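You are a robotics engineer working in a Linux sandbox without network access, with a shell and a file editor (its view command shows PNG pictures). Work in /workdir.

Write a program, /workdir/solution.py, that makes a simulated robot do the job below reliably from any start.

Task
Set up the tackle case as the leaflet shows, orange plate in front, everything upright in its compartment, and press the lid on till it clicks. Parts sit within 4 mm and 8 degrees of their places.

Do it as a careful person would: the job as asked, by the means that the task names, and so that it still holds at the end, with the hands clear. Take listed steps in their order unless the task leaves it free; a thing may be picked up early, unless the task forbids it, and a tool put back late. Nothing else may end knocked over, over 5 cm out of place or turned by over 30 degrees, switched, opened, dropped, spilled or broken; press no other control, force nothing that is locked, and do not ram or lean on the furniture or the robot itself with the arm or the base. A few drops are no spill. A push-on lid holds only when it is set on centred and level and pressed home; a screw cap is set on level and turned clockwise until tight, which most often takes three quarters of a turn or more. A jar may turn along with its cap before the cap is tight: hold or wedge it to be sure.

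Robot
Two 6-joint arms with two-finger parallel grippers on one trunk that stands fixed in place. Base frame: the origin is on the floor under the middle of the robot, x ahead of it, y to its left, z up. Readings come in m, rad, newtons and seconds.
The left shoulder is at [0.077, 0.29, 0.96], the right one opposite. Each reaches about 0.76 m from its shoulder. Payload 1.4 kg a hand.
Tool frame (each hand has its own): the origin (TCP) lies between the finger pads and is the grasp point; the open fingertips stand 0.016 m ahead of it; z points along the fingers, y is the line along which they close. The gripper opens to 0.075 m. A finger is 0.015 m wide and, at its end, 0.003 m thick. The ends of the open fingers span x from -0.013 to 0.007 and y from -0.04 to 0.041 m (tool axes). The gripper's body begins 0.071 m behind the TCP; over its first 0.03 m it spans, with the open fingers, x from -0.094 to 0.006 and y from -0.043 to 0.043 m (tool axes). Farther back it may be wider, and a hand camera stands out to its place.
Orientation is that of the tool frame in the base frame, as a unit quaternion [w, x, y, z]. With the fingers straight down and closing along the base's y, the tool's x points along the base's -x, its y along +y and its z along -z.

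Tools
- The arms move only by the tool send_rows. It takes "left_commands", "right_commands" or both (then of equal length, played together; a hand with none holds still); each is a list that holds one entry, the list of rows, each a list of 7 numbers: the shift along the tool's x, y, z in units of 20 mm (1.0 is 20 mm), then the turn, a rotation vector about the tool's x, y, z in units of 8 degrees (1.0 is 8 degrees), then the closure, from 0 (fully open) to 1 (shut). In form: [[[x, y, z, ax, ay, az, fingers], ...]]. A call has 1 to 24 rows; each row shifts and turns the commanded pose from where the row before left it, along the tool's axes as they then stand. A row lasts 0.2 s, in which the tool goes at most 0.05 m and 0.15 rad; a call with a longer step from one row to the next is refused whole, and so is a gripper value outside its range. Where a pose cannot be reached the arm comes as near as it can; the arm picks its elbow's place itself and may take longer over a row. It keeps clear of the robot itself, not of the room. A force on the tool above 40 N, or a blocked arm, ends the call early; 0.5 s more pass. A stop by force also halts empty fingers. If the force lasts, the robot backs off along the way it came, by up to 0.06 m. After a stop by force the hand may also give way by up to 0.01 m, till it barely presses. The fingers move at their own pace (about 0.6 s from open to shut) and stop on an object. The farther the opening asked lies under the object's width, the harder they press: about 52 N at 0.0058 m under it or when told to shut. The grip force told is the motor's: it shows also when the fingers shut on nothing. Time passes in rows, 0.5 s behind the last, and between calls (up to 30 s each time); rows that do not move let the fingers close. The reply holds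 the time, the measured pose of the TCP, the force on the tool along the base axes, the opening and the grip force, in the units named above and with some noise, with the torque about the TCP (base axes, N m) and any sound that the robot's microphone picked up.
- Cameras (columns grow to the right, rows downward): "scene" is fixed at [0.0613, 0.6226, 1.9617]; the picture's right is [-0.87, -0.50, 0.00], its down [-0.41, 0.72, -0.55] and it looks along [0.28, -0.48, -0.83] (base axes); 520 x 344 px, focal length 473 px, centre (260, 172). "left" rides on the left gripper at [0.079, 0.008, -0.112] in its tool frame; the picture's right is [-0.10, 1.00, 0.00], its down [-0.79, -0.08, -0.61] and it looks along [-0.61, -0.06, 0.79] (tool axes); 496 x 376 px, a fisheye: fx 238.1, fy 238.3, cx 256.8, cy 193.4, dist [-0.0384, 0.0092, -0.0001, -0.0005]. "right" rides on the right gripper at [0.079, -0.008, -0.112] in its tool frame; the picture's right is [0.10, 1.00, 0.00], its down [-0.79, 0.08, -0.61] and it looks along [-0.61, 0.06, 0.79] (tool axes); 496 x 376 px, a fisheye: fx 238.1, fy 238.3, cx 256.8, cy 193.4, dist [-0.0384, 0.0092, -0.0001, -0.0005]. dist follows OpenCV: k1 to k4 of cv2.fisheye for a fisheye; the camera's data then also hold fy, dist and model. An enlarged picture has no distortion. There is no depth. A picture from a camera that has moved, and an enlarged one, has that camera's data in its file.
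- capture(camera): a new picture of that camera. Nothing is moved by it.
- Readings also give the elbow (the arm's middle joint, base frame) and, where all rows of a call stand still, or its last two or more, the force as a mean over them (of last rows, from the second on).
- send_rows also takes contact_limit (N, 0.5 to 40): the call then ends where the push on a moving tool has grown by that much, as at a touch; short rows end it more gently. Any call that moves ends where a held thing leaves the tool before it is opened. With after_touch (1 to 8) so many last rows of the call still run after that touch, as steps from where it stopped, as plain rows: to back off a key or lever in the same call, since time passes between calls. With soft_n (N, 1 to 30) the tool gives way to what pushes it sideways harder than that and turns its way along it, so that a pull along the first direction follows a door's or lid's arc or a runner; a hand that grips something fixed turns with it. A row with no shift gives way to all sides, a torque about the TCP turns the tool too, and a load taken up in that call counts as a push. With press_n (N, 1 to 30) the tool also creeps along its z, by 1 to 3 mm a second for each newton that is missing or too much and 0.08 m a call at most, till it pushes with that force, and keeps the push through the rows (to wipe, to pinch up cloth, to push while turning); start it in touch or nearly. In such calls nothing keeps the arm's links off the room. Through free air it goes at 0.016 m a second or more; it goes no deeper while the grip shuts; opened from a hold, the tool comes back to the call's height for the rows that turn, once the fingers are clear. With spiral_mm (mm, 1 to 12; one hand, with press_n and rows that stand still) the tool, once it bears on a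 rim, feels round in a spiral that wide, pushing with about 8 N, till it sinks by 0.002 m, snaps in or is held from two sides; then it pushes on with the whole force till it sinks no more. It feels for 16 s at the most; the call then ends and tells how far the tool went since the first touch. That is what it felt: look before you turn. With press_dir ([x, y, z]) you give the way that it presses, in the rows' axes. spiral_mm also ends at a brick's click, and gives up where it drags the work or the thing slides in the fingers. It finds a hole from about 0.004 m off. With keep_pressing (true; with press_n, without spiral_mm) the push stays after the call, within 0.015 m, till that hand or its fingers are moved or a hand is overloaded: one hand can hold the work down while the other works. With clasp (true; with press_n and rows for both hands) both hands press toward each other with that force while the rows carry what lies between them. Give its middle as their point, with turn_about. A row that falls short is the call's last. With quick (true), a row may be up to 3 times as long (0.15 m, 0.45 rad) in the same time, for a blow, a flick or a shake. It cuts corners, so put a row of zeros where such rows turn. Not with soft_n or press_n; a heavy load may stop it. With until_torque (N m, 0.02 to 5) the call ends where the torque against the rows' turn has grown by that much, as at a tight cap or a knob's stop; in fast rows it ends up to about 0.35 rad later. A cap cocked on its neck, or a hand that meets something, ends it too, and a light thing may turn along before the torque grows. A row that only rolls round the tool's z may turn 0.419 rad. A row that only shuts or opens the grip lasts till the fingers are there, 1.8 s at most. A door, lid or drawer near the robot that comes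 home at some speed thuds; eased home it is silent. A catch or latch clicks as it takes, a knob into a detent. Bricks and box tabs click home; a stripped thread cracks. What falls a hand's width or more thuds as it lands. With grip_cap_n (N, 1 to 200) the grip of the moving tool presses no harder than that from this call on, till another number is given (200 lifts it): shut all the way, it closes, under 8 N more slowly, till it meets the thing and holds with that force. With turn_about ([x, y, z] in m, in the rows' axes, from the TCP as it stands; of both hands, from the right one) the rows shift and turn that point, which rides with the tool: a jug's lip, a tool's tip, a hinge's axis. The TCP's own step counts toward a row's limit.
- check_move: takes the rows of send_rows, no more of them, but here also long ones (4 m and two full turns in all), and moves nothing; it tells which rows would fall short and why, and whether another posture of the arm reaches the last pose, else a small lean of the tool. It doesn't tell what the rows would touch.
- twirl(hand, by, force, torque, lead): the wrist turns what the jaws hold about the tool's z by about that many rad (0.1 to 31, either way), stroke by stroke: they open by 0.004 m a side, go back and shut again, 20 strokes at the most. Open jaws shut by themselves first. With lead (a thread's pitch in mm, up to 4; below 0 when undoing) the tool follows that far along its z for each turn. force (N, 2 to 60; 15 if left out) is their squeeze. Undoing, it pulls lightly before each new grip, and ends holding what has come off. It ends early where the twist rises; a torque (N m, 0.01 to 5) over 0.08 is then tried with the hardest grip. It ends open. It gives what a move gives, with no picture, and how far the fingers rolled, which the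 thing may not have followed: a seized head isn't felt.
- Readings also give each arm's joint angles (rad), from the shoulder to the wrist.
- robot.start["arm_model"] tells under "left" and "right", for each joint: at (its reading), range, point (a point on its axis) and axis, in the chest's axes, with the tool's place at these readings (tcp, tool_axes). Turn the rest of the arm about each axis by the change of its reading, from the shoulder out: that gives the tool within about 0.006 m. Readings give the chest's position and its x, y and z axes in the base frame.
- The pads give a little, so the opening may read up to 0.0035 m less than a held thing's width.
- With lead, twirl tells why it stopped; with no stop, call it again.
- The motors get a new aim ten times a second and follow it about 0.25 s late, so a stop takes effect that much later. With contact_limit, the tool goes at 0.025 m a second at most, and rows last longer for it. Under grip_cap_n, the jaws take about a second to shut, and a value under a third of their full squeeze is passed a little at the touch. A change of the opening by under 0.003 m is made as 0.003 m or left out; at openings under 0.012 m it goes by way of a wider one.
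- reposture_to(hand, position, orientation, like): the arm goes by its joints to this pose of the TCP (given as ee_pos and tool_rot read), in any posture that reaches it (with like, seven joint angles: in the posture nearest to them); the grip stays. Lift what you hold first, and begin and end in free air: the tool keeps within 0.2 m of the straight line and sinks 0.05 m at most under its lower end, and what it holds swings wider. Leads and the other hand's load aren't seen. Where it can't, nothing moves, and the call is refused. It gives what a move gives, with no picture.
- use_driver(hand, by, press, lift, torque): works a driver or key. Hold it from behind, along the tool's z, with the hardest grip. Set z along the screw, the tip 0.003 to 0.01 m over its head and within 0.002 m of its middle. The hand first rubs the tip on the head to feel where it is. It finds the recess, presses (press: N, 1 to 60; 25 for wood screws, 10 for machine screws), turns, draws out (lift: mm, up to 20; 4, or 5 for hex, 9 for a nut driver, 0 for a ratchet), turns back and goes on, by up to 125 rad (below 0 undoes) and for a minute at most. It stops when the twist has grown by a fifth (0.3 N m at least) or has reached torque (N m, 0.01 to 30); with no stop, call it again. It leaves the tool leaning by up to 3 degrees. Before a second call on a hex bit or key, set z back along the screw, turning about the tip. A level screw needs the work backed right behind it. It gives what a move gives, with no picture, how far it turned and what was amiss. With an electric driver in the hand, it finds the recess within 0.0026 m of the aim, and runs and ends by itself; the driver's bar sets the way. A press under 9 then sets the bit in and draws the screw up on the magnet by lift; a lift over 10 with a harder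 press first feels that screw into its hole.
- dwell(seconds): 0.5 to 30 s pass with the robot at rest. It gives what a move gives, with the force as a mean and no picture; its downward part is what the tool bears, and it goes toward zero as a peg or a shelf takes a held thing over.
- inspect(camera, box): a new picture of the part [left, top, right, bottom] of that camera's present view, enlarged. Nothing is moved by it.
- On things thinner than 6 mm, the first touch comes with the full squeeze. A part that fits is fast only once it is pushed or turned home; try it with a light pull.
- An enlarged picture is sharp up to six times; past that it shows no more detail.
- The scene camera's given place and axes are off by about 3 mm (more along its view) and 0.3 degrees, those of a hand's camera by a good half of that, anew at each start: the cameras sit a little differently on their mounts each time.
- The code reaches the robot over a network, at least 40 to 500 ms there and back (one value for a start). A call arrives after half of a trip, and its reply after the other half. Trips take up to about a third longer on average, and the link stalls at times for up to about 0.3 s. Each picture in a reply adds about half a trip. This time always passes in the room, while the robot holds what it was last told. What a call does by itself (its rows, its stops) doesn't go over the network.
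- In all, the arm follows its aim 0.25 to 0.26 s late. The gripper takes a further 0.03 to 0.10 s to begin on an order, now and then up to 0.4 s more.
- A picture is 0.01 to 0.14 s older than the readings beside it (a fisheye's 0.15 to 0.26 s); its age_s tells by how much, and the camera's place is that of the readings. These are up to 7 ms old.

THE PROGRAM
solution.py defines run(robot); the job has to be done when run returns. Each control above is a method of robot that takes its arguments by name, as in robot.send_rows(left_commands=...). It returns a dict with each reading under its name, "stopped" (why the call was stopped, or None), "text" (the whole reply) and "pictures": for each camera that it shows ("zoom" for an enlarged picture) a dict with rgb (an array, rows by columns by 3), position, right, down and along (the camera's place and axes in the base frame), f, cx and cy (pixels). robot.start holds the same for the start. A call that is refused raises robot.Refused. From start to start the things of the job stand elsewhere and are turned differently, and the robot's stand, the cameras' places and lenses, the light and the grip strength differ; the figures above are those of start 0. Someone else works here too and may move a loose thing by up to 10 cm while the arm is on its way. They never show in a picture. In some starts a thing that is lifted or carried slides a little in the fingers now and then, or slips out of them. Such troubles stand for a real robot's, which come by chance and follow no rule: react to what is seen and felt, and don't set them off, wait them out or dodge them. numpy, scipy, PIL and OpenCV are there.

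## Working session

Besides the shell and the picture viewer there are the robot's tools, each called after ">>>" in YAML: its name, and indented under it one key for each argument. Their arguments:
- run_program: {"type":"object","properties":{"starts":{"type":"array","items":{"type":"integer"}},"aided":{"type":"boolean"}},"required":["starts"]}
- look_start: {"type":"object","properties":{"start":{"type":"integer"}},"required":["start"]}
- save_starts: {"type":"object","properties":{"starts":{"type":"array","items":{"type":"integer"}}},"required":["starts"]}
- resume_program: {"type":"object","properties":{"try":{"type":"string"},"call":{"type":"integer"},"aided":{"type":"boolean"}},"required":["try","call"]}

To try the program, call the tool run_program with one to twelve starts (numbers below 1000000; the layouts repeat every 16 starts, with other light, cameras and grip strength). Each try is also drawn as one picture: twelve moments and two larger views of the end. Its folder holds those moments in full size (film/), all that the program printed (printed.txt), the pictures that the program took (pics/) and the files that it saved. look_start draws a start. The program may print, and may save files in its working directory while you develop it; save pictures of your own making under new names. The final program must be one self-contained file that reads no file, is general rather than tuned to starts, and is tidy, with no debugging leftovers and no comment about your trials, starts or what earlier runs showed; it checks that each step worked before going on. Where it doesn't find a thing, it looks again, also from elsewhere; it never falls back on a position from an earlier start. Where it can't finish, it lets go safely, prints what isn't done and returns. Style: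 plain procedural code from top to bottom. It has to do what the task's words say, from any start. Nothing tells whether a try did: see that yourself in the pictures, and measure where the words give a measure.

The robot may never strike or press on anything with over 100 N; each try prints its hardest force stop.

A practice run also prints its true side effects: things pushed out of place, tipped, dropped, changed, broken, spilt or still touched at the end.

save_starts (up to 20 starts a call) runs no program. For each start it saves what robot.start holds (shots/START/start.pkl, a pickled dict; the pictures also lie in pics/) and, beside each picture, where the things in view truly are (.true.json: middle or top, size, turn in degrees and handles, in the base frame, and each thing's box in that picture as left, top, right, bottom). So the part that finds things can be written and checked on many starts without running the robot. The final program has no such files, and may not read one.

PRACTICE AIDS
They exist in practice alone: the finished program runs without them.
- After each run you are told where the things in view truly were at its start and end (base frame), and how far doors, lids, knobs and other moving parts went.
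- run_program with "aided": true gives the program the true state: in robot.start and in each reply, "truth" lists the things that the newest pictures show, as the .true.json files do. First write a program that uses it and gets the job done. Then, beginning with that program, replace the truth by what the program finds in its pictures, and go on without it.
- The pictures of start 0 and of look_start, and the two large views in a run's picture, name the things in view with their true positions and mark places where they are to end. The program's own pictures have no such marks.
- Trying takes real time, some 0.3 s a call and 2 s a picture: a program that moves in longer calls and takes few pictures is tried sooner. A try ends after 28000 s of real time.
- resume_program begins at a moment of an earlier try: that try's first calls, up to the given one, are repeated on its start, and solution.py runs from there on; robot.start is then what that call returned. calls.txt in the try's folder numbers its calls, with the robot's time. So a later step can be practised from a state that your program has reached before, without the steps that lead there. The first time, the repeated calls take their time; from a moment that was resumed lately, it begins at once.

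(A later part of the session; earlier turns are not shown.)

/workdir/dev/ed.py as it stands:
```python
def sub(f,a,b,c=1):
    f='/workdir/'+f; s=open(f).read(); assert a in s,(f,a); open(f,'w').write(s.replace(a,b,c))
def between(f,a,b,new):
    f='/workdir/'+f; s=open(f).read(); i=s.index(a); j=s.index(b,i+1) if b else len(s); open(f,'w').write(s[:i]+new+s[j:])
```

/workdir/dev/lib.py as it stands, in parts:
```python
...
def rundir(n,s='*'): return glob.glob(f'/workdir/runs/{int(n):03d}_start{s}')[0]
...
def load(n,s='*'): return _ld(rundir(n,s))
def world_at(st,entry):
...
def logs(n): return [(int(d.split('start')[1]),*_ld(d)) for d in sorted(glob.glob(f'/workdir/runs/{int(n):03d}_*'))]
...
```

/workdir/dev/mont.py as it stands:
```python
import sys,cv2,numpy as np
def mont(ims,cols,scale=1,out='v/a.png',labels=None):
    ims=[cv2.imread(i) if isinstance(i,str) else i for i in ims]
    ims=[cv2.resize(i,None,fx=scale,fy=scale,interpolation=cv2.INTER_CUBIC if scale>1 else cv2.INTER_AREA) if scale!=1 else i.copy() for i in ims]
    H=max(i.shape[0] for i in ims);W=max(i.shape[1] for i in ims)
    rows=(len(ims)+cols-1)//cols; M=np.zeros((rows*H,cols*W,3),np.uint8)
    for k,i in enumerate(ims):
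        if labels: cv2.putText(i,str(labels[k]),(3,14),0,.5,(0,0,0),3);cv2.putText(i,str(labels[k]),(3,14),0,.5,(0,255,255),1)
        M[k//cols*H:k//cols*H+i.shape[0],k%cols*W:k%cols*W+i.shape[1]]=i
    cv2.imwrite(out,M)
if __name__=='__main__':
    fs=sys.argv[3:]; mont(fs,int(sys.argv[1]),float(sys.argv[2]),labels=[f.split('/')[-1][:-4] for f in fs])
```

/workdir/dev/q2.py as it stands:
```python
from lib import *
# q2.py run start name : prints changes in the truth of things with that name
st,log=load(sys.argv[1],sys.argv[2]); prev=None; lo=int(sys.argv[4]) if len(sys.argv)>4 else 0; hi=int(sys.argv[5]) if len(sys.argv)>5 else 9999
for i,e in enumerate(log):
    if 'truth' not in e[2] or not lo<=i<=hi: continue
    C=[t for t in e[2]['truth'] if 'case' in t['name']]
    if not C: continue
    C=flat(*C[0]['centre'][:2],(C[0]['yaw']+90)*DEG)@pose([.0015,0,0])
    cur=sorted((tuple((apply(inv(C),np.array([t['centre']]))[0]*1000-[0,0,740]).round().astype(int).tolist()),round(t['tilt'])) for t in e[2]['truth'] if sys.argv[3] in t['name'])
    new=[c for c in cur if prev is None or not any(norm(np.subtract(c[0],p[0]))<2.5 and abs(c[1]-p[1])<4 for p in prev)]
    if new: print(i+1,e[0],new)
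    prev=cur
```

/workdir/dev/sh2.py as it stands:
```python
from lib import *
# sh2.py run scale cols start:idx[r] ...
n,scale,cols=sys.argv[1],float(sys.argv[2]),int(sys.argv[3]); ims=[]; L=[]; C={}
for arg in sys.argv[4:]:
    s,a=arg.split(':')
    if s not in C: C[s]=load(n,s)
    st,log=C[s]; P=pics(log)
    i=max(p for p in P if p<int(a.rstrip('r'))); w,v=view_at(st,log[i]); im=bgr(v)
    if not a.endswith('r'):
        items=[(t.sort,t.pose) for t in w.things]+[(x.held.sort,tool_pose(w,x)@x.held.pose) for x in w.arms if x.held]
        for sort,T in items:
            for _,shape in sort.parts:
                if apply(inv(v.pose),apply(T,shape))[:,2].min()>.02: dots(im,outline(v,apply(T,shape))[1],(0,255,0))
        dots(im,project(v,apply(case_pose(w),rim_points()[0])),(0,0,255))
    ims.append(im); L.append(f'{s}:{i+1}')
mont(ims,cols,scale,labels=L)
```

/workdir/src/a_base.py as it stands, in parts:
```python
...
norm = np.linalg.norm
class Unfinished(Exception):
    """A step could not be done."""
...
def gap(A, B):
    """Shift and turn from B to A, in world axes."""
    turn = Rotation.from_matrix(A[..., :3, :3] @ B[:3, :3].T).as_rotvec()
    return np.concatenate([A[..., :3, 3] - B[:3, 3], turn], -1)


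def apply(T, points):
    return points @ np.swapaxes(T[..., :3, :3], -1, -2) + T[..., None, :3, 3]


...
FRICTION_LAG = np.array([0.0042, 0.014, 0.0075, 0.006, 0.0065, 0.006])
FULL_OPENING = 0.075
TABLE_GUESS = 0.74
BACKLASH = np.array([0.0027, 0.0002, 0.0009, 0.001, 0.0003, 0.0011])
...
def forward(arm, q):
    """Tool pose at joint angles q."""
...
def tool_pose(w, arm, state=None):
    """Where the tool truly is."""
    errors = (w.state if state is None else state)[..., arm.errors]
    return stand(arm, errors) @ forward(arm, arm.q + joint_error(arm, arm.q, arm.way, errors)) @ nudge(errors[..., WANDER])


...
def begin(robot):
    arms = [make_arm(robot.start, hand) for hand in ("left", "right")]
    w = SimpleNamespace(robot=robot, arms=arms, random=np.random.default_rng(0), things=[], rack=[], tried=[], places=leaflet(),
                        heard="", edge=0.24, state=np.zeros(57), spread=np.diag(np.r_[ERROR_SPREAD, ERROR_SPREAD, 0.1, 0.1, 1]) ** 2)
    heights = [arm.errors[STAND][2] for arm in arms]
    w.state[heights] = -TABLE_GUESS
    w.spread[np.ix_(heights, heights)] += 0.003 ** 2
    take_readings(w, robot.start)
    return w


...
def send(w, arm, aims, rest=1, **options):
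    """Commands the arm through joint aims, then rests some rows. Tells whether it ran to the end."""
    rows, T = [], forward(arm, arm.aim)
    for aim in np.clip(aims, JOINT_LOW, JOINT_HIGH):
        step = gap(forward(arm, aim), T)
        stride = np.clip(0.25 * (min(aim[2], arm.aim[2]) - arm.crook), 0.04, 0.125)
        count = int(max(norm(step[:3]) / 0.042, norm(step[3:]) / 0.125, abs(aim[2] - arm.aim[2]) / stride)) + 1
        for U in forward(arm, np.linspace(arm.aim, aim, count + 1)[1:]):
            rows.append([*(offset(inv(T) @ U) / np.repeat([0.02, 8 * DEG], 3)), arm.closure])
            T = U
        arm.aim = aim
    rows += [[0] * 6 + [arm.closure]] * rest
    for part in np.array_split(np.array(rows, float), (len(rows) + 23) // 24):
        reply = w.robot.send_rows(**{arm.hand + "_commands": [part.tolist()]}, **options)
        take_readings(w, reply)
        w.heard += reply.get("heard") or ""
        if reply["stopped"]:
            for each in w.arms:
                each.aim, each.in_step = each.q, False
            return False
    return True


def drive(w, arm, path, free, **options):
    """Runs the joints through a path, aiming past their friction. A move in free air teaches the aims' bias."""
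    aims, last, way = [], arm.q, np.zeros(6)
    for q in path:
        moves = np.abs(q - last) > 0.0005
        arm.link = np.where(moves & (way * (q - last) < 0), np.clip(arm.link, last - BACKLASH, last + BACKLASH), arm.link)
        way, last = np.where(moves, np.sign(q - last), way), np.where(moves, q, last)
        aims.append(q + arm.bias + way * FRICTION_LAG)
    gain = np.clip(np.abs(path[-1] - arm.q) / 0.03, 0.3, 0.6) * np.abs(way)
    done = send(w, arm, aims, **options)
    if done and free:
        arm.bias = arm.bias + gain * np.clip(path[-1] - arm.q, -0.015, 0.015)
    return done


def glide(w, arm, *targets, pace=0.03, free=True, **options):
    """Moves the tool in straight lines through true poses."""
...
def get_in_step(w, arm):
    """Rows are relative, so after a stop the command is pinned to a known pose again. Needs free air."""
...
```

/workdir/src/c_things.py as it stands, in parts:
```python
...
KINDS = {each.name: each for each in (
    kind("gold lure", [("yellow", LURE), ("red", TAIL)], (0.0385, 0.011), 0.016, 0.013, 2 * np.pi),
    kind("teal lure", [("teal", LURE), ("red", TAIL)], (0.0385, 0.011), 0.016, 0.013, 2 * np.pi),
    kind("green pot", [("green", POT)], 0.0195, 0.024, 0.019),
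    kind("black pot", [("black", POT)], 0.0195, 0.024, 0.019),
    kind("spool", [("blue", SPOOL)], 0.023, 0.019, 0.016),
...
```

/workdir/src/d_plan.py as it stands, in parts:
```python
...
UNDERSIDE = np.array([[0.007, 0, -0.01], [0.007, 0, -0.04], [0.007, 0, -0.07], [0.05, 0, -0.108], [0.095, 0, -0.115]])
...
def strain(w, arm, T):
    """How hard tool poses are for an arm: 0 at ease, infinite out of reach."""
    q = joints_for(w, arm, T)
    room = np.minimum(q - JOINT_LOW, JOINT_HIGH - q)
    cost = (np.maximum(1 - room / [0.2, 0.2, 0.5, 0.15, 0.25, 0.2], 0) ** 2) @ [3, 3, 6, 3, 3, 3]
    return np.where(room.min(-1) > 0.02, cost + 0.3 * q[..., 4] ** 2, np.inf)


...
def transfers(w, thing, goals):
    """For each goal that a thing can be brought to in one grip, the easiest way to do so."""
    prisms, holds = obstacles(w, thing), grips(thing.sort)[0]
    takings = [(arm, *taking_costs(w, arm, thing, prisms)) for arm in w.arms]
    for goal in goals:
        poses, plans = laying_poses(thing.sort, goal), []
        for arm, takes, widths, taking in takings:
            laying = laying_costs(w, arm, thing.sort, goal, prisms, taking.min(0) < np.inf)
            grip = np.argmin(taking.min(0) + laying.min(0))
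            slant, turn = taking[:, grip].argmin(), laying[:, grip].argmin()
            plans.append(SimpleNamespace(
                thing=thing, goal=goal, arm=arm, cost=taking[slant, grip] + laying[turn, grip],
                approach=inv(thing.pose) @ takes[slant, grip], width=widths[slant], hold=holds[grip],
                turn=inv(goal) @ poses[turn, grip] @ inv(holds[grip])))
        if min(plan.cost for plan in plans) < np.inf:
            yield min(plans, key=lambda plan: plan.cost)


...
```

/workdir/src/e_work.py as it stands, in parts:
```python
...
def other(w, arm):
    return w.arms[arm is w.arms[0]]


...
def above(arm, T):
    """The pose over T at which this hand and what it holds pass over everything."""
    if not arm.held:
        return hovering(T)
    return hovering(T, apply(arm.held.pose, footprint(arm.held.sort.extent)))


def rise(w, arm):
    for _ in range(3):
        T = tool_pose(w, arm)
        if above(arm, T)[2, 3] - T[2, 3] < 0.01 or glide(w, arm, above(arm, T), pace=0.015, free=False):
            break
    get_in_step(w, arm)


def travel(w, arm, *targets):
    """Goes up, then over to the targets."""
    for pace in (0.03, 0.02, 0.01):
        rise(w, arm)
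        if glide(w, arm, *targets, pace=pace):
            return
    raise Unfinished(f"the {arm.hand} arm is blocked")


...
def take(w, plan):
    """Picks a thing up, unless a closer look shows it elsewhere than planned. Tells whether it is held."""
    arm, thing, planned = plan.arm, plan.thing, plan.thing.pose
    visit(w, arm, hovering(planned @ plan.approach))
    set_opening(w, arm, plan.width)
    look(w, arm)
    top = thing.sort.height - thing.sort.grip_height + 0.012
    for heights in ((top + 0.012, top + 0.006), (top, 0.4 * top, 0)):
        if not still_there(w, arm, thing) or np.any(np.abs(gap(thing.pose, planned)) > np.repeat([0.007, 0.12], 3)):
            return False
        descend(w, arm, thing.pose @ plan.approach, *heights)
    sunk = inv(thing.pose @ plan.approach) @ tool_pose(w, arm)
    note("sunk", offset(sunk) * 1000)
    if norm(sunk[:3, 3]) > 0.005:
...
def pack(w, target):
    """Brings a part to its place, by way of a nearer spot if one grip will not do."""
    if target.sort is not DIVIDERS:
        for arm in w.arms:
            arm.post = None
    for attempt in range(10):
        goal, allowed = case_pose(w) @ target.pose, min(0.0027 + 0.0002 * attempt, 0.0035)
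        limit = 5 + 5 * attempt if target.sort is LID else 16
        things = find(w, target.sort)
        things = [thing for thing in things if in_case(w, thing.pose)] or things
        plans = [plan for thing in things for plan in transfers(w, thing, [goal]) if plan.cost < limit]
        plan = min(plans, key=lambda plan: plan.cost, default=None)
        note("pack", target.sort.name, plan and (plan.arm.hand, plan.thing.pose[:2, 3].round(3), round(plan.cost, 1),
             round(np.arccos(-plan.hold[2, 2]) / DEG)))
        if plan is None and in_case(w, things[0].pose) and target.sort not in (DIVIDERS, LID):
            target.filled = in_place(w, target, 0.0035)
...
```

>>> run_program:
  starts: [48,50,52,55,57,63]
  aided: true

```text
start 48: the program ran to its end; ended at 1139 s after 769 calls; force stops 1, the hardest at 40 N; side effects: none; picture: runs/035_start48/film.png
truly, at the start (base frame, m): tackle case middle [0.569, -0.122, 0.761], turned -84.0 degrees; divider middle [0.369, -0.329, 0.766], turned -89.0 degrees; divider middle [0.37, -0.365, 0.766], turned -89.0 degrees; divider middle [0.37, -0.401, 0.766], turned -89.0 degrees; divider middle [0.371, -0.437, 0.766], turned -89.0 degrees; divider middle [0.371, -0.473, 0.766], turned -89.0 degrees; divider middle [0.372, -0.509, 0.766], turned -89.0 degrees; gold jigging lure middle [0.381, 0.325, 0.748], turned 135.0 degrees; teal jigging lure middle [0.329, -0.002, 0.748], turned -88.0 degrees; green bait pot middle [0.472, 0.097, 0.752], turned 74.0 degrees; blue line spool middle [0.506, 0.224, 0.749], turned 178.0 degrees; blue line spool middle [0.414, -0.159, 0.749], turned -84.0 degrees; black bait pot middle [0.435, 0.166, 0.752], turned -60.0 degrees; red bobber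 middle [0.326, -0.161, 0.757], turned -110.0 degrees; yellow bobber middle [0.612, 0.193, 0.757], turned 51.0 degrees; pink depth weight middle [0.636, 0.101, 0.755], turned 165.0 degrees
truly, at the end (base frame, m): tackle case middle [0.464, -0.016, 0.761], turned -91.0 degrees; divider middle [0.403, -0.083, 0.762], turned -91.0 degrees; divider middle [0.404, -0.014, 0.762], turned -91.0 degrees; divider middle [0.406, 0.054, 0.762], turned -91.0 degrees; divider middle [0.466, 0.053, 0.762], turned -91.0 degrees; divider middle [0.526, -0.017, 0.762], turned -91.0 degrees; divider middle [0.463, -0.084, 0.762], turned -91.0 degrees; gold jigging lure middle [0.526, 0.05, 0.752], turned -91.0 degrees; teal jigging lure middle [0.525, -0.086, 0.752], turned -91.0 degrees; green bait pot middle [0.466, 0.088, 0.756], turned 88.0 degrees; blue line spool middle [0.466, 0.015, 0.753], turned 177.0 degrees; blue line spool middle [0.464, -0.047, 0.753], turned -41.0 degrees; black bait pot middle [0.462, -0.119, 0.756], turned -136.0 degrees; red bobber middle [0.407, 0.089, 0.761], turned -51.0 degrees; yellow bobber middle [0.406, 0.019, 0.761], turned 65.0 degrees; pink depth weight middle [0.405, -0.05, 0.759], turned 92.0 degrees

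start 50: the program ran to its end; ended at 1352 s after 914 calls; force stops 0; side effects: none; picture: runs/035_start50/film.png
truly, at the start (base frame, m): tackle case middle [0.616, 0.066, 0.761], turned 79.0 degrees; divider middle [0.381, -0.216, 0.766], turned -91.0 degrees; divider middle [0.381, -0.252, 0.766], turned -91.0 degrees; divider middle [0.381, -0.288, 0.766], turned -91.0 degrees; divider middle [0.381, -0.324, 0.766], turned -91.0 degrees; divider middle [0.38, -0.36, 0.766], turned -91.0 degrees; divider middle [0.38, -0.396, 0.766], turned -91.0 degrees; gold jigging lure middle [0.385, 0.222, 0.748], turned 55.0 degrees; teal jigging lure middle [0.596, 0.436, 0.748], turned 96.0 degrees; green bait pot middle [0.508, 0.334, 0.752], turned 43.0 degrees; blue line spool middle [0.595, 0.349, 0.749], turned -36.0 degrees; blue line spool middle [0.443, -0.081, 0.749], turned -113.0 degrees; black bait pot middle [0.42, 0.314, 0.752], turned 3.0 degrees; red bobber middle [0.397, 0.059, 0.757], turned -71.0 degrees; yellow bobber middle [0.454, 0.215, 0.757], turned 148.0 degrees; pink depth weight middle [0.773, 0.246, 0.755], turned -65.0 degrees
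truly, at the end (base frame, m): tackle case middle [0.433, 0.068, 0.761], turned -88.0 degrees; divider middle [0.431, 0.136, 0.762], turned -88.0 degrees; divider middle [0.371, 0.134, 0.762], turned -88.0 degrees; divider middle [0.376, -0.004, 0.762], turned -88.0 degrees; divider middle [0.373, 0.065, 0.762], turned -88.0 degrees; divider middle [0.437, 0.0, 0.762], turned -88.0 degrees; divider middle [0.496, 0.07, 0.762], turned -88.0 degrees; gold jigging lure middle [0.493, 0.138, 0.752], turned -87.0 degrees; teal jigging lure middle [0.497, -0.001, 0.752], turned -88.0 degrees; green bait pot middle [0.429, 0.171, 0.756], turned 30.0 degrees; blue line spool middle [0.434, 0.099, 0.753], turned -48.0 degrees; blue line spool middle [0.436, 0.035, 0.753], turned -141.0 degrees; black bait pot middle [0.437, -0.036, 0.756], turned -10.0 degrees; red bobber middle [0.37, 0.168, 0.761], turned -23.0 degrees; yellow bobber middle [0.372, 0.099, 0.761], turned 149.0 degrees; pink depth weight middle [0.374, 0.03, 0.759], turned -138.0 degrees

start 52: the program ran to its end; ended at 862 s after 555 calls; force stops 0; side effects: none; picture: runs/035_start52/film.png
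truly, at the start (base frame, m): tackle case middle [0.607, 0.048, 0.761], turned -89.0 degrees; divider middle [0.463, -0.227, 0.766], turned -88.0 degrees; divider middle [0.464, -0.263, 0.766], turned -88.0 degrees; divider middle [0.465, -0.299, 0.766], turned -88.0 degrees; divider middle [0.467, -0.335, 0.766], turned -88.0 degrees; divider middle [0.468, -0.371, 0.766], turned -88.0 degrees; divider middle [0.469, -0.407, 0.766], turned -88.0 degrees; gold jigging lure middle [0.692, 0.258, 0.748], turned 73.0 degrees; teal jigging lure middle [0.471, 0.366, 0.748], turned -129.0 degrees; green bait pot middle [0.435, 0.211, 0.752], turned 50.0 degrees; blue line spool middle [0.708, 0.486, 0.749], turned 67.0 degrees; blue line spool middle [0.435, -0.095, 0.749], turned 62.0 degrees; black bait pot middle [0.782, 0.318, 0.752], turned 156.0 degrees; red bobber middle [0.54, 0.265, 0.757], turned -66.0 degrees; yellow bobber middle [0.756, 0.389, 0.757], turned 6.0 degrees; pink depth weight middle [0.553, 0.338, 0.755], turned -39.0 degrees
truly, at the end (base frame, m): tackle case middle [0.481, 0.04, 0.761], turned -81.0 degrees; divider middle [0.432, -0.036, 0.762], turned -81.0 degrees; divider middle [0.422, 0.031, 0.762], turned -81.0 degrees; divider middle [0.412, 0.1, 0.762], turned -81.0 degrees; divider middle [0.492, -0.027, 0.762], turned -82.0 degrees; divider middle [0.472, 0.108, 0.762], turned -81.0 degrees; divider middle [0.542, 0.049, 0.762], turned -82.0 degrees; gold jigging lure middle [0.532, 0.117, 0.752], turned -81.0 degrees; teal jigging lure middle [0.525, 0.284, 0.748], turned -50.0 degrees; green bait pot middle [0.428, 0.258, 0.752], turned 65.0 degrees; blue line spool middle [0.708, 0.486, 0.749], turned 67.0 degrees;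 blue line spool middle [0.429, -0.522, 0.749], turned 17.0 degrees; black bait pot middle [0.782, 0.318, 0.752], turned 156.0 degrees; red bobber middle [0.618, 0.321, 0.757], turned -68.0 degrees; yellow bobber middle [0.756, 0.389, 0.757], turned 6.0 degrees; pink depth weight middle [0.553, 0.338, 0.755], turned -39.0 degrees
Not done: no teal lure was found

start 55: the program ran to its end; ended at 615 s after 337 calls; force stops 0; side effects: none; picture: runs/035_start55/film.png
truly, at the start (base frame, m): tackle case middle [0.662, 0.055, 0.761], turned -91.0 degrees; divider middle [0.492, -0.081, 0.766], turned -93.0 degrees; divider middle [0.49, -0.117, 0.766], turned -93.0 degrees; divider middle [0.488, -0.153, 0.766], turned -93.0 degrees; divider middle [0.486, -0.189, 0.766], turned -93.0 degrees; divider middle [0.484, -0.225, 0.766], turned -93.0 degrees; divider middle [0.482, -0.26, 0.766], turned -93.0 degrees; gold jigging lure middle [0.649, 0.415, 0.748], turned -112.0 degrees; teal jigging lure middle [0.491, 0.403, 0.748], turned -75.0 degrees; green bait pot middle [0.468, 0.246, 0.752], turned -30.0 degrees; blue line spool middle [0.644, 0.301, 0.749], turned -180.0 degrees; blue line spool middle [0.474, 0.18, 0.749], turned 92.0 degrees; black bait pot middle [0.426, 0.101, 0.752], turned -119.0 degrees; red bobber middle [0.531, 0.048, 0.757], turned -87.0 degrees; yellow bobber middle [0.473, 0.021, 0.757], turned 137.0 degrees; pink depth weight middle [0.757, 0.36, 0.755], turned -11.0 degrees
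truly, at the end (base frame, m): tackle case middle [0.418, 0.207, 0.761], turned -131.0 degrees; divider middle [0.465, 0.166, 0.762], turned -131.0 degrees; divider middle [0.483, -0.099, 0.766], turned -91.0 degrees; divider middle [0.483, -0.134, 0.766], turned -91.0 degrees; divider middle [0.482, -0.171, 0.766], turned -91.0 degrees; divider middle [0.481, -0.207, 0.766], turned -91.0 degrees; divider middle [0.48, -0.243, 0.766], turned -91.0 degrees; gold jigging lure middle [0.649, 0.415, 0.748], turned -112.0 degrees; teal jigging lure middle [0.491, 0.403, 0.748], turned -75.0 degrees; green bait pot middle [0.572, 0.475, 0.752], turned -17.0 degrees; blue line spool middle [0.644, 0.301, 0.749], turned -180.0 degrees; blue line spool middle [0.45, 0.533, 0.749], turned 136.0 degrees; black bait pot middle [0.452, 0.654, 0.752], turned -45.0 degrees; yellow bobber middle [0.427, -0.365, 0.757], turned 91.0 degrees; pink depth weight middle [0.757, 0.36, 0.755], turned -11.0 degrees; case lid middle [0.762, -0.272, 0.758], turned 82.0 degrees
Not done: the divider could not be put in its place

start 57: the program ran to its end; ended at 1727 s after 959 calls; force stops 0; side effects: none; picture: runs/035_start57/film.png
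truly, at the start (base frame, m): tackle case middle [0.563, -0.063, 0.761], turned 98.0 degrees; divider middle [0.428, -0.272, 0.766], turned -94.0 degrees; divider middle [0.425, -0.308, 0.766], turned -94.0 degrees; divider middle [0.422, -0.344, 0.766], turned -94.0 degrees; divider middle [0.42, -0.38, 0.766], turned -94.0 degrees; divider middle [0.417, -0.416, 0.766], turned -94.0 degrees; divider middle [0.414, -0.452, 0.766], turned -94.0 degrees; gold jigging lure middle [0.729, 0.24, 0.748], turned -27.0 degrees; teal jigging lure middle [0.612, 0.133, 0.748], turned 178.0 degrees; green bait pot middle [0.581, 0.321, 0.752], turned 98.0 degrees; blue line spool middle [0.444, 0.367, 0.749], turned 95.0 degrees; blue line spool middle [0.387, -0.121, 0.749], turned 88.0 degrees; black bait pot middle [0.595, 0.201, 0.752], turned 66.0 degrees; red bobber middle [0.384, -0.008, 0.757], turned 1.0 degrees; yellow bobber middle [0.503, 0.212, 0.757], turned 87.0 degrees; pink depth weight middle [0.453, 0.144, 0.755], turned 19.0 degrees
truly, at the end (base frame, m): tackle case middle [0.434, 0.023, 0.761], turned -91.0 degrees; divider middle [0.496, 0.022, 0.762], turned -91.0 degrees; divider middle [0.437, 0.092, 0.762], turned -91.0 degrees; divider middle [0.375, 0.025, 0.762], turned -91.0 degrees; divider middle [0.434, -0.046, 0.762], turned -91.0 degrees; divider middle [0.376, 0.093, 0.762], turned -91.0 degrees; divider middle [0.373, -0.044, 0.762], turned -91.0 degrees; gold jigging lure middle [0.497, 0.091, 0.752], turned -91.0 degrees; teal jigging lure middle [0.495, -0.048, 0.752], turned -91.0 degrees; green bait pot middle [0.437, 0.127, 0.756], turned 97.0 degrees; blue line spool middle [0.437, 0.055, 0.753], turned 78.0 degrees;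 blue line spool middle [0.437, -0.009, 0.753], turned 57.0 degrees; black bait pot middle [0.432, -0.08, 0.756], turned 79.0 degrees; red bobber middle [0.377, 0.128, 0.761], turned 44.0 degrees; yellow bobber middle [0.376, 0.059, 0.761], turned 101.0 degrees; pink depth weight middle [0.373, -0.01, 0.759], turned 33.0 degrees

start 63: the program ran to its end; ended at 1313 s after 838 calls; force stops 1, the hardest at 40 N; side effects: none; picture: runs/035_start63/film.png
truly, at the start (base frame, m): tackle case middle [0.558, -0.118, 0.761], turned -85.0 degrees; divider middle [0.367, -0.313, 0.766], turned -97.0 degrees; divider middle [0.362, -0.348, 0.766], turned -97.0 degrees; divider middle [0.358, -0.384, 0.766], turned -97.0 degrees; divider middle [0.353, -0.42, 0.766], turned -97.0 degrees; divider middle [0.348, -0.456, 0.766], turned -97.0 degrees; divider middle [0.344, -0.491, 0.766], turned -97.0 degrees; gold jigging lure middle [0.659, 0.107, 0.748], turned 151.0 degrees; teal jigging lure middle [0.63, 0.18, 0.748], turned 155.0 degrees; green bait pot middle [0.401, 0.015, 0.752], turned -95.0 degrees; blue line spool middle [0.425, 0.246, 0.749], turned -105.0 degrees; blue line spool middle [0.387, -0.175, 0.749], turned 11.0 degrees; black bait pot middle [0.567, 0.322, 0.752], turned 74.0 degrees; red bobber middle [0.342, -0.236, 0.757], turned 3.0 degrees; yellow bobber middle [0.328, 0.235, 0.757], turned 51.0 degrees; pink depth weight middle [0.527, 0.238, 0.755], turned 15.0 degrees
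truly, at the end (base frame, m): tackle case middle [0.432, 0.137, 0.761], turned -111.0 degrees; divider middle [0.377, 0.159, 0.762], turned -111.0 degrees; divider middle [0.352, 0.095, 0.762], turned -111.0 degrees; divider middle [0.402, 0.223, 0.762], turned -111.0 degrees; divider middle [0.409, 0.073, 0.762], turned -112.0 degrees; divider middle [0.458, 0.201, 0.762], turned -111.0 degrees; divider middle [0.491, 0.114, 0.762], turned -111.0 degrees; gold jigging lure middle [0.515, 0.178, 0.752], turned -112.0 degrees; teal jigging lure middle [0.466, 0.051, 0.752], turned -111.0 degrees; green bait pot middle [0.469, 0.232, 0.756], turned -97.0 degrees; blue line spool middle [0.443, 0.167, 0.753], turned -126.0 degrees; blue line spool middle [0.421, 0.106, 0.753], turned -25.0 degrees; black bait pot middle [0.396, 0.041, 0.756], turned 54.0 degrees; red bobber middle [0.417, 0.259, 0.761], turned 53.0 degrees; yellow bobber middle [0.388, 0.191, 0.761], turned -46.0 degrees; pink depth weight middle [0.363, 0.126, 0.759], turned -6.0 degrees
```

```bash
cd /workdir
for s in 63 55; do python3 dev/q2.py 35 $s case | cut -c1-120 | tail -8; grep -E "stand|stroke|case|STOP|wedged" runs/035_start$s/notes.txt | cut -c1-130; done; cat dev/q3.py
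```

```text
1 reposture_to [((-1, 0, 21), 0)]
457 capture [((136, -491, 18), 0)]
66 stand [ 0.555 -0.121  0.078] [0.43  0.035 0.   ]
124 stroke right [-0.03  -0.035] 11 11
143 case [ 0.432  0.031 -0.005]
726 STOP stopped in row 4 (left hand): the held thing left the tool; the commanded pose is now the measured one
743 STOP stopped in row 1 (left hand): the force on the tool passed its limit at 40 N (the readings are from after the stop); the 
1 reposture_to [((-2, 0, 21), 0)]
45 stand [ 0.66   0.053 -0.012] [0.475 0.095 0.   ]
176 stroke left [-0.065  0.139] 11 11
191 case [0.485 0.101 0.049]
191 stroke left [-0.03  -0.033] 11 11
204 case [0.478 0.096 0.008]
from lib import *
# q3.py run start i0 i1 : joints, aims and replies
st,log=load(sys.argv[1],sys.argv[2])
for i in range(int(sys.argv[3]),int(sys.argv[4])):
    e=log[i]; h=int('right_commands' in e[1] or e[1].get('hand')=='right' or e[1].get('camera')=='right')
    if e[0] in('capture','inspect'): print(i+1,e[0],'LR'[h]); continue
    w=world_at(st,log[min(i+1,len(log)-1)]); a=w.arms[h]; T=tool_pose(w,a)
    extra=[l for l in e[2]['text'].split('\n') if not l.startswith(('left_','right_','time','chest'))]
    print(i+1,e[0][:4],'LR'[h],'q',a.q.round(2),'aim-q',((a.aim-a.q)*1000).round().astype(int),'tcp',(T[:3,3]*1000).round().astype(int),'F',np.round(e[2][a.hand+'_ft_force']).astype(int),'w',round(a.width*1000,1),' '.join(extra)[:150])
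```

```bash
cd /workdir; cat > dev/q10.py <<'EOF'
from lib import *
# q10.py run start [name]: calls at which the true pose of a thing jumps
st,log=load(sys.argv[1],sys.argv[2]); name=sys.argv[3] if len(sys.argv)>3 else 'tackle'; last=None; li=0
for i,e in enumerate(log):
    t=[t for t in e[2].get('truth') or [] if name in t['name']]
    if t and e[0] in('capture','inspect'):
        p=np.r_[np.array(t[0]['centre'])*1000,t[0]['yaw'],t[0].get('tilt',0)]
        if last is None or np.abs(p-last).max()>3.5: print(f'{li}..{i+1}',p.round(),end=' | '); last=p
        li=i+1
print()
EOF
python3 dev/q10.py 35 63; python3 dev/q10.py 35 55; sed -n '/^7[0-4][0-9] /p' runs/035_start63/notes.txt | cut -c1-110 | tail -22
```

```text
0..6 [ 558. -118.  761.  -85.    0.] | 132..143 [434.  33. 761. -90.   0.] | 725..754 [ 432.  137.  761. -111.    0.] | 
0..4 [662.  55. 761. -91.   0.] | 180..191 [486. 102. 761. -87.   0.] | 194..204 [480.  97. 761. -89.   0.] | 261..269 [476. 115. 761. -92.   0.] | 270..275 [471. 129. 761. -95.   0.] | 279..287 [469. 138. 761. -97.   0.] | 288..293 [ 457.  170.  761. -109.    0.] | 300..306 [ 418.  207.  761. -131.    0.] | 
702 up 0.044 [ -7.6  -1.4 -17.7]
707 measure 0.99 1 0.95
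707 in place pink weight [-1.1 -0.6 -0.5  0.   0.  -0. ] [-0.1  0.4  0.   0. ]
707 CK 707
707 pack purple weight ('left', array([0.389, 0.359]), np.float64(0.5), 20)
713 measure 0.66 1 0.99
716 measure 0.77 1 0.99
719 sunk [ 2.4 -0.1 -0.2  3.4  8.9  2. ]
720 width 0.0243
725 measure 0.87 0.62 1
725 grip [ 0.9  0.5  0.5 -1.1 -2.2  0.2]
726 STOP stopped in row 4 (left hand): the held thing left the tool; the commanded pose is now the measured on
731 laid [  1.4  -1.3  19.2  -6.6  -6.9 -10.4]
735 laid [  2.9  -2.6  18.7 -10.3 -12.   -5.9]
739 laid [  4.   -3.4  17.7  -8.  -23.   -1.1]
743 laid [  4.9  -5.2  17.4 -17.9 -23.7  -1.2]
743 STOP stopped in row 1 (left hand): the force on the tool passed its limit at 40 N (the readings are from a
746 up 0.04 [0.3 0.8 1.2]
```

```bash
cd /workdir; python3 dev/q3.py 35 63 741 752 | sed 's/ q \[[^]]*\]//' | cut -c1-200; python3 dev/q3.py 35 55 259 270 | sed 's/ q \[[^]]*\]//'| cut -c1-130;  sed -n '/^2[4-7][0-9] /p' runs/035_start55/notes.txt | cut -c1-110 | head -14
```

```text
742 send L aim-q [  5 131  61 -95  12 -12] tcp [372 -77  41] F [-6  6 22] w 4.0 left joints allow a turn about the tool's z of: [2.967, -1.047]
743 send L aim-q [  6 136  49 -80  15 -13] tcp [372 -78  41] F [-7  6 24] w 4.0 left joints allow a turn about the tool's z of: [2.967, -1.047]
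744 send L aim-q [  5  61  29 -41  12 -12] tcp [372 -73  21] F [0 0 2] w 40.0 left joints allow a turn about the tool's z of: [2.967, -1.047] stops so far: 1, the hardest at 40 N stopped in row 1 (lef
745 send L aim-q [ -6  40   5  -6  12 -12] tcp [372 -72  19] F [-3  2 12] w 39.8 left joints allow a turn about the tool's z of: [2.967, -1.047] stops so far: 1, the hardest at 40 N
746 send L aim-q [ 15 -17 -55 115  12  -3] tcp [372 -72  20] F [-3  4  8] w 40.0 left joints allow a turn about the tool's z of: [2.967, -1.047] stops so far: 1, the hardest at 40 N
747 send L aim-q [0 0 0 0 0 0] tcp [368 -66  29] F [-1  0 -2] w 40.0 left joints allow a turn about the tool's z of: [2.967, -1.047] stops so far: 1, the hardest at 40 N
748 repo L aim-q [ 12   2 -52  93  12  -4] tcp [368 -66  29] F [ 1 -1 -1] w 40.0 stops so far: 1, the hardest at 40 N
749 send L aim-q [1344 -857  608  277  319 1128] tcp [365 -65  32] F [ 1  0 -2] w 40.0 left joints allow a turn about the tool's z of: [2.967, -1.047] stops so far: 1, the hardest at 40 N
750 send L aim-q [ 537   12 -245  236  118  478] tcp [320 276 151] F [-3 -1 -2] w 40.0 left joints allow a turn about the tool's z of: [2.443, -1.92] stops so far: 1, the hardest at 40 N
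751 send L aim-q [  7   7 -15   9  10   6] tcp [306 421 205] F [-3 -2 -2] w 40.0 left joints allow a turn about the tool's z of: [1.745, -2.443] stops so far: 1, the hardest at 40 N
752 repo R aim-q [1108  573 -229 -287   33  289] tcp [ 302 -421  241] F [1 0 0] w 45.2 stops so far: 1, the hardest at 40 N
260 send L aim-q [ -73  150 -263  114  -38  -49] tcp [486 -71  65] F [-1  1  1] w 16.3 left joints allow a turn about the tool's z
261 inspect L
262 send L aim-q [ -88  183 -271   97  -41  -60] tcp [483 -70  57] F [-1  1  1] w 18.9 left joints allow a turn about the tool's z
263 send L aim-q [ -92  187 -294  115  -39  -62] tcp [480 -69  42] F [-5  6  0] w 18.9 left joints allow a turn about the tool's z
264 send L aim-q [ -88  180 -315  122  -19  -58] tcp [476 -64  34] F [-2  5  3] w 18.9 left joints allow a turn about the tool's z
265 send R aim-q [ 100  311 -408  146 -188 -354] tcp [ 428 -180  236] F [-8 -1 -2] w 45.1 right hand out of reach, approached as f
266 send L aim-q [-136  287 -501  158  -38  -79] tcp [465 -33  68] F [-1  0 -2] w 18.9 left joints allow a turn about the tool's z
267 send L aim-q [-58  60 -58  54 -27 -50] tcp [470 -71  65] F [-1  1 -1] w 18.9 left hand out of reach, approached as far as the 
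268 send L aim-q [ -80  120 -229   90  -29  -55] tcp [453 -40  49] F [ 4 -5  0] w 18.9 left joints allow a turn about the tool's z
269 capture L
270 inspect L
243 slot [  0.2   0.2  33.4   2.8 -47.   -1.8]
244 slot [ -0.1  -0.3  31.4  -2.4 -50.9  -3.4]
245 slot [ -0.6  -0.3  23.7   1.1 -13.6  -5. ]
247 depth 0.1856
250 up 0.016 [ -8.4  -0.  -15.3]
253 seated 1 0
253 CK 253
253 pack divider ('left', array([ 0.483, -0.115]), np.float64(1.2), 35)
258 measure 0.72 1 0.82
261 measure 0.74 1 0.82
264 sunk [ 11.6  47.7   1.  -73.2  34.   -0.6]
264 pack divider ('left', array([ 0.487, -0.112]), np.float64(1.7), 35)
270 measure 0.42 1 0.79
270 pack divider ('left', array([ 0.471, -0.096]), np.float64(0.4), 30)
```

```bash
cd /workdir; cat > /tmp/t.py <<'EOF'
import sys,re; sys.path.insert(0,'/workdir/dev')
from lib import *
for n in (34,35):
  for s,st,log in logs(n):
    o=[(i+1,re.search(r'(left|right) hand out of reach[^\n]*',e[2]['text']).group(0)) for i,e in enumerate(log) if 'out of reach' in e[2].get('text','')]
    if o: print(s,len(o),[(i,t[0]) for i,t in o[:8]]); txt=o[0][1]
print(txt)
st,log=load(35,55); print([k for k in log[264][2] if 'left_' not in k and 'right_' not in k])
for i in range(253,260):
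    e=log[i]; w=world_at(st,log[i+1]); a=w.arms[0]; print(i+1,e[0],list(e[1])[0],a.q.round(2),(world_at(st,log[i]).arms[0].aim).round(2))
EOF
python3 /tmp/t.py | cut -c1-330
```

```text
55 20 [(230, 'r'), (255, 'l'), (265, 'r'), (267, 'l'), (285, 'l'), (291, 'l'), (295, 'l'), (303, 'l')]
63 1 [(495, 'l')]
left hand out of reach, approached as far as the arm can: row 5 (row 5: the arm would meet the robot's body; short by 0.005 m and 0.0 rad)
['stopped', 'text', 'time', 'right hand out of reach, approached as far as the arm can', "right joints allow a turn about the tool's z of", 'chest position', 'chest axes', 'truth', 'pictures', 'wall']
254 send_rows right_commands [-0.45  0.76  1.45  0.42 -0.22 -0.37] [-0.44  0.74  1.45  0.42 -0.22 -0.37]
255 send_rows left_commands [-0.79  1.01  0.98  0.66 -0.38 -0.61] [-0.86  1.15  0.74  0.77 -0.41 -0.66]
256 send_rows left_commands [-0.74  0.95  1.12  0.6  -0.36 -0.59] [-0.8   1.02  0.98  0.66 -0.39 -0.62]
257 capture camera [-0.74  0.95  1.12  0.6  -0.36 -0.59] [-0.8   1.02  0.98  0.66 -0.39 -0.62]
258 inspect camera [-0.74  0.95  1.12  0.6  -0.36 -0.59] [-0.8   1.02  0.98  0.66 -0.39 -0.62]
259 send_rows left_commands [-0.79  1.03  0.97  0.67 -0.39 -0.64] [-0.86  1.17  0.72  0.78 -0.43 -0.68]
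260 send_rows left_commands [-0.8   1.04  0.99  0.66 -0.4  -0.64] [-0.87  1.19  0.73  0.77 -0.44 -0.69]
```

```bash
cd /workdir; cat > /tmp/t.py <<'EOF'
import sys,re; sys.path.insert(0,'/workdir/dev')
from lib import *
st,log=load(35,55)
for i in (229,254,264,266): print(i+1,re.search(r'hand out of reach[^\n]*',log[i][2]['text']).group(0)[55:260]); w=world_at(st,log[i+1]); print([tool_pose(w,a)[:3,3] for a in w.arms])
st,log=load(35,63); w=world_at(st,log[495]); print([tool_pose(w,a)[:3,3] for a in w.arms],w.arms[0].q)
print([l for l in open(rundir(35,63)+'/notes.txt') if 485<int(l.split()[0])<500 and ('pack' in l or 'aside' in l)])
EOF
python3 /tmp/t.py | cut -c1-300
```

```text
230 w 5 (row 5: the arm would meet the other arm; short by 0.012 m and 0.052 rad)
[array([ 0.477, -0.077,  0.086]), array([ 0.441, -0.181,  0.236])]
255 w 8 (row 8: the arm would meet the other arm; short by 0.012 m and 0.0 rad)
[array([ 0.489, -0.074,  0.08 ]), array([ 0.441, -0.176,  0.235])]
265 w 6 (row 6: the arm would meet the other arm; short by 0.006 m and 0.035 rad)
[array([ 0.476, -0.065,  0.034]), array([ 0.428, -0.18 ,  0.236])]
267 w 7 (row 7: the arm would meet the other arm; short by 0.003 m and 0.0 rad)
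[array([ 0.47 , -0.071,  0.065]), array([ 0.429, -0.18 ,  0.236])]
[array([0.313, 0.054, 0.061]), array([ 0.302, -0.422,  0.239])] [-0.851  0.357  2.198  0.236 -0.369 -0.791]
["488 pack green pot ('left', array([0.316, 0.056]), np.float64(4.0), 30)\n"]
```

```bash
cd /workdir; cat > /tmp/t.py <<'EOF'
import sys,re; sys.path.insert(0,'/workdir/dev')
from lib import *
B=[]
for f in glob.glob('runs/03[45]_*/ck*.pkl'):
    if 'start55' in f or '035_start63' in f: continue
    u=type('U',(pickle.Unpickler,),{'persistent_load':lambda s,k: KINDS.get(k)}); w=u(open(f,'rb')).load(); B+=[a.bias for a in w.arms]
print(np.percentile(B,[0,1,50,99,100],axis=0)*1000)
st,log=load(35,63); w=world_at(st,log[495]); print(apply(tool_pose(w,w.arms[0]),np.array([[0,0,0],[.09,0,-.12],[0,0,-.15],[0,0,-.22]])))
m=1
for n in(34,35):
  for s,st,log in logs(n):
    if s in(55,63): continue
    for e in log[::3]:
        if e[3] and e[0]=='capture':
            for h in(0,1):
                w=w if 0 else w; T=forward(w.arms[h],e[3]['arms'][h]['q']); P=apply(T,np.array([[.09,0,-.12],[0,0,-.15]])); d=norm(P[:,:2],axis=1).min(); m=min(m,d)
print(m)
EOF
python3 /tmp/t.py; sed -n '/^\(4[5-9]\|5[0-9]\)[0-9] /p' runs/035_start52/notes.txt | grep -vE "laid|width|up " | cut -c1-120 | head -24
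```

```text
[[ -6.083 -23.725 -21.182 -16.265  -5.017  -8.254]
 [ -5.977 -18.051 -19.023 -12.817  -4.401  -7.209]
 [  0.189  -5.392  -1.064  -0.082   0.357   0.124]
 [  6.063   6.7    21.297  12.708   6.628   7.041]
 [  6.833  11.937  23.008  13.807   7.709   8.779]]
[[0.313 0.054 0.061]
 [0.175 0.055 0.12 ]
 [0.238 0.055 0.191]
 [0.203 0.055 0.252]]
0.22430944133117736
450 measure 0.96 0.84 0.96
453 sunk [ -2.9   0.4  -3.5  -2.3 -15.   -0.5]
460 measure 0.94 0.65 0.93
460 grip [-0.   0.1 -0.2  0.3 -0.2  4.3]
481 measure 0.99 0.88 0.97
481 in place gold lure [ 0.5  0.1 -0.3 -0.  -0.  -3.6] [ 0.6 -0.5  0.6  0. ]
481 CK 481
481 pack teal lure ('left', array([0.463, 0.363]), np.float64(13.6), 35)
486 measure 0.99 0.85 0.93
489 measure 1 0.85 0.96
492 sunk [-0.5 -3.3  0.9 10.5 -2.7 -3.4]
494 STOP stopped in row 6 (left hand): the held thing left the tool; the commanded pose is now the measured one
509 measure 0.01 0.65 0
512 measure 0.06 0.68 0
```

```bash
cd /workdir; python3 - <<'EOF'
import sys; sys.path.insert(0,'dev')
from ed import *
f='src/a_base.py'
sub(f,'''        if reply["stopped"]:
            for each''','''        if reply["stopped"] or "out of reach" in reply["text"]:
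            for each''')
sub(f,"arm.bias = arm.bias + gain * np.clip(path[-1] - arm.q, -0.015, 0.015)","arm.bias = np.clip(arm.bias + gain * np.clip(path[-1] - arm.q, -0.015, 0.015), -BIAS_LIMIT, BIAS_LIMIT)")
sub(f,"FULL_OPENING = 0.075\n","BIAS_LIMIT = np.array([0.009, 0.025, 0.025, 0.017, 0.009, 0.009])\nFULL_OPENING = 0.075\n")
f='src/d_plan.py'
sub(f,"    return np.where(room.min(-1) > 0.02, cost","    off_trunk = norm(apply(T, UNDERSIDE[-1:])[..., 0, :2], axis=-1) > 0.205\n    return np.where((room.min(-1) > 0.02) & off_trunk, cost")
sub(f,"""        for arm, takes, widths, taking in takings:
""","""        for arm, takes, widths, taking in takings:
            taking = taking + w.restless * w.random.random(taking.shape)
""")
sub('src/a_base.py','heard="", edge','restless=0, heard="", edge')
f='src/e_work.py'
between(f,'def rise(w, arm):','def travel(','''def rise(w, arm):
    """Goes straight up until the hand passes over everything."""
    goal = above(arm, tool_pose(w, arm))
    for _ in range(6):
        if tool_pose(w, arm)[2, 3] > goal[2, 3] - 0.011:
            return get_in_step(w, arm)
        glide(w, arm, goal, pace=0.015, free=False)
        arm.aim = arm.aim if arm.in_step else arm.q
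    raise Unfinished(f"the {arm.hand} hand is stuck")


''')
sub(f,"""    arm, thing, planned = plan.arm, plan.thing, plan.thing.pose
""","""    arm, thing, planned = plan.arm, plan.thing, plan.thing.pose
    if other(w, arm).post is not None and norm(gap(other(w, arm).post, planned)[:2]) < 0.25:
        other(w, arm).post = None
""")
sub(f,"""    for attempt in range(10):
        goal, allowed""","""    for attempt in range(10):
        w.restless = 0.7 * attempt
        goal, allowed""")
EOF
python3 dev/q10.py 35 52 teal; python3 dev/q10.py 35 52 "red bob"; python3 dev/q3.py 35 52 491 500 | sed 's/ q \[[^]]*\]//;s/aim-q \[[^]]*\]//' | cut -c1-60;  python3 dev/sh2.py 35 0.7 4 52:489 52:509 52:515 52:520r
```

```text
0..4 [ 471.  366.  748. -129.    0.] | 489..498 [525. 284. 748. -50. 180.] | 
0..4 [540. 265. 757. -66.   0.] | 489..498 [618. 321. 757. -68.   0.] | 
492 send L  tcp [459 364  20] F [-4 -2  1] w 69.6 left joint
493 send L  tcp [462 365  20] F [-3 -1  2] w 20.4 left joint
494 send L  tcp [461 365  78] F [ 0  1 -2] w 20.4 left joint
495 send L  tcp [491 235  78] F [4 1 0] w 6.8 left joints al
496 repo L  tcp [488 235  77] F [-3 -1 -1] w 0.0 
497 send L  tcp [543 -22  79] F [-12   6  -1] w 0.0 left joi
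498 capture L
499 send L  tcp [543 -21  80] F [-5  3  0] w 0.0 left joints
500 send L  tcp [543 -22  81] F [ 3 -2  1] w 40.0 left joint
```

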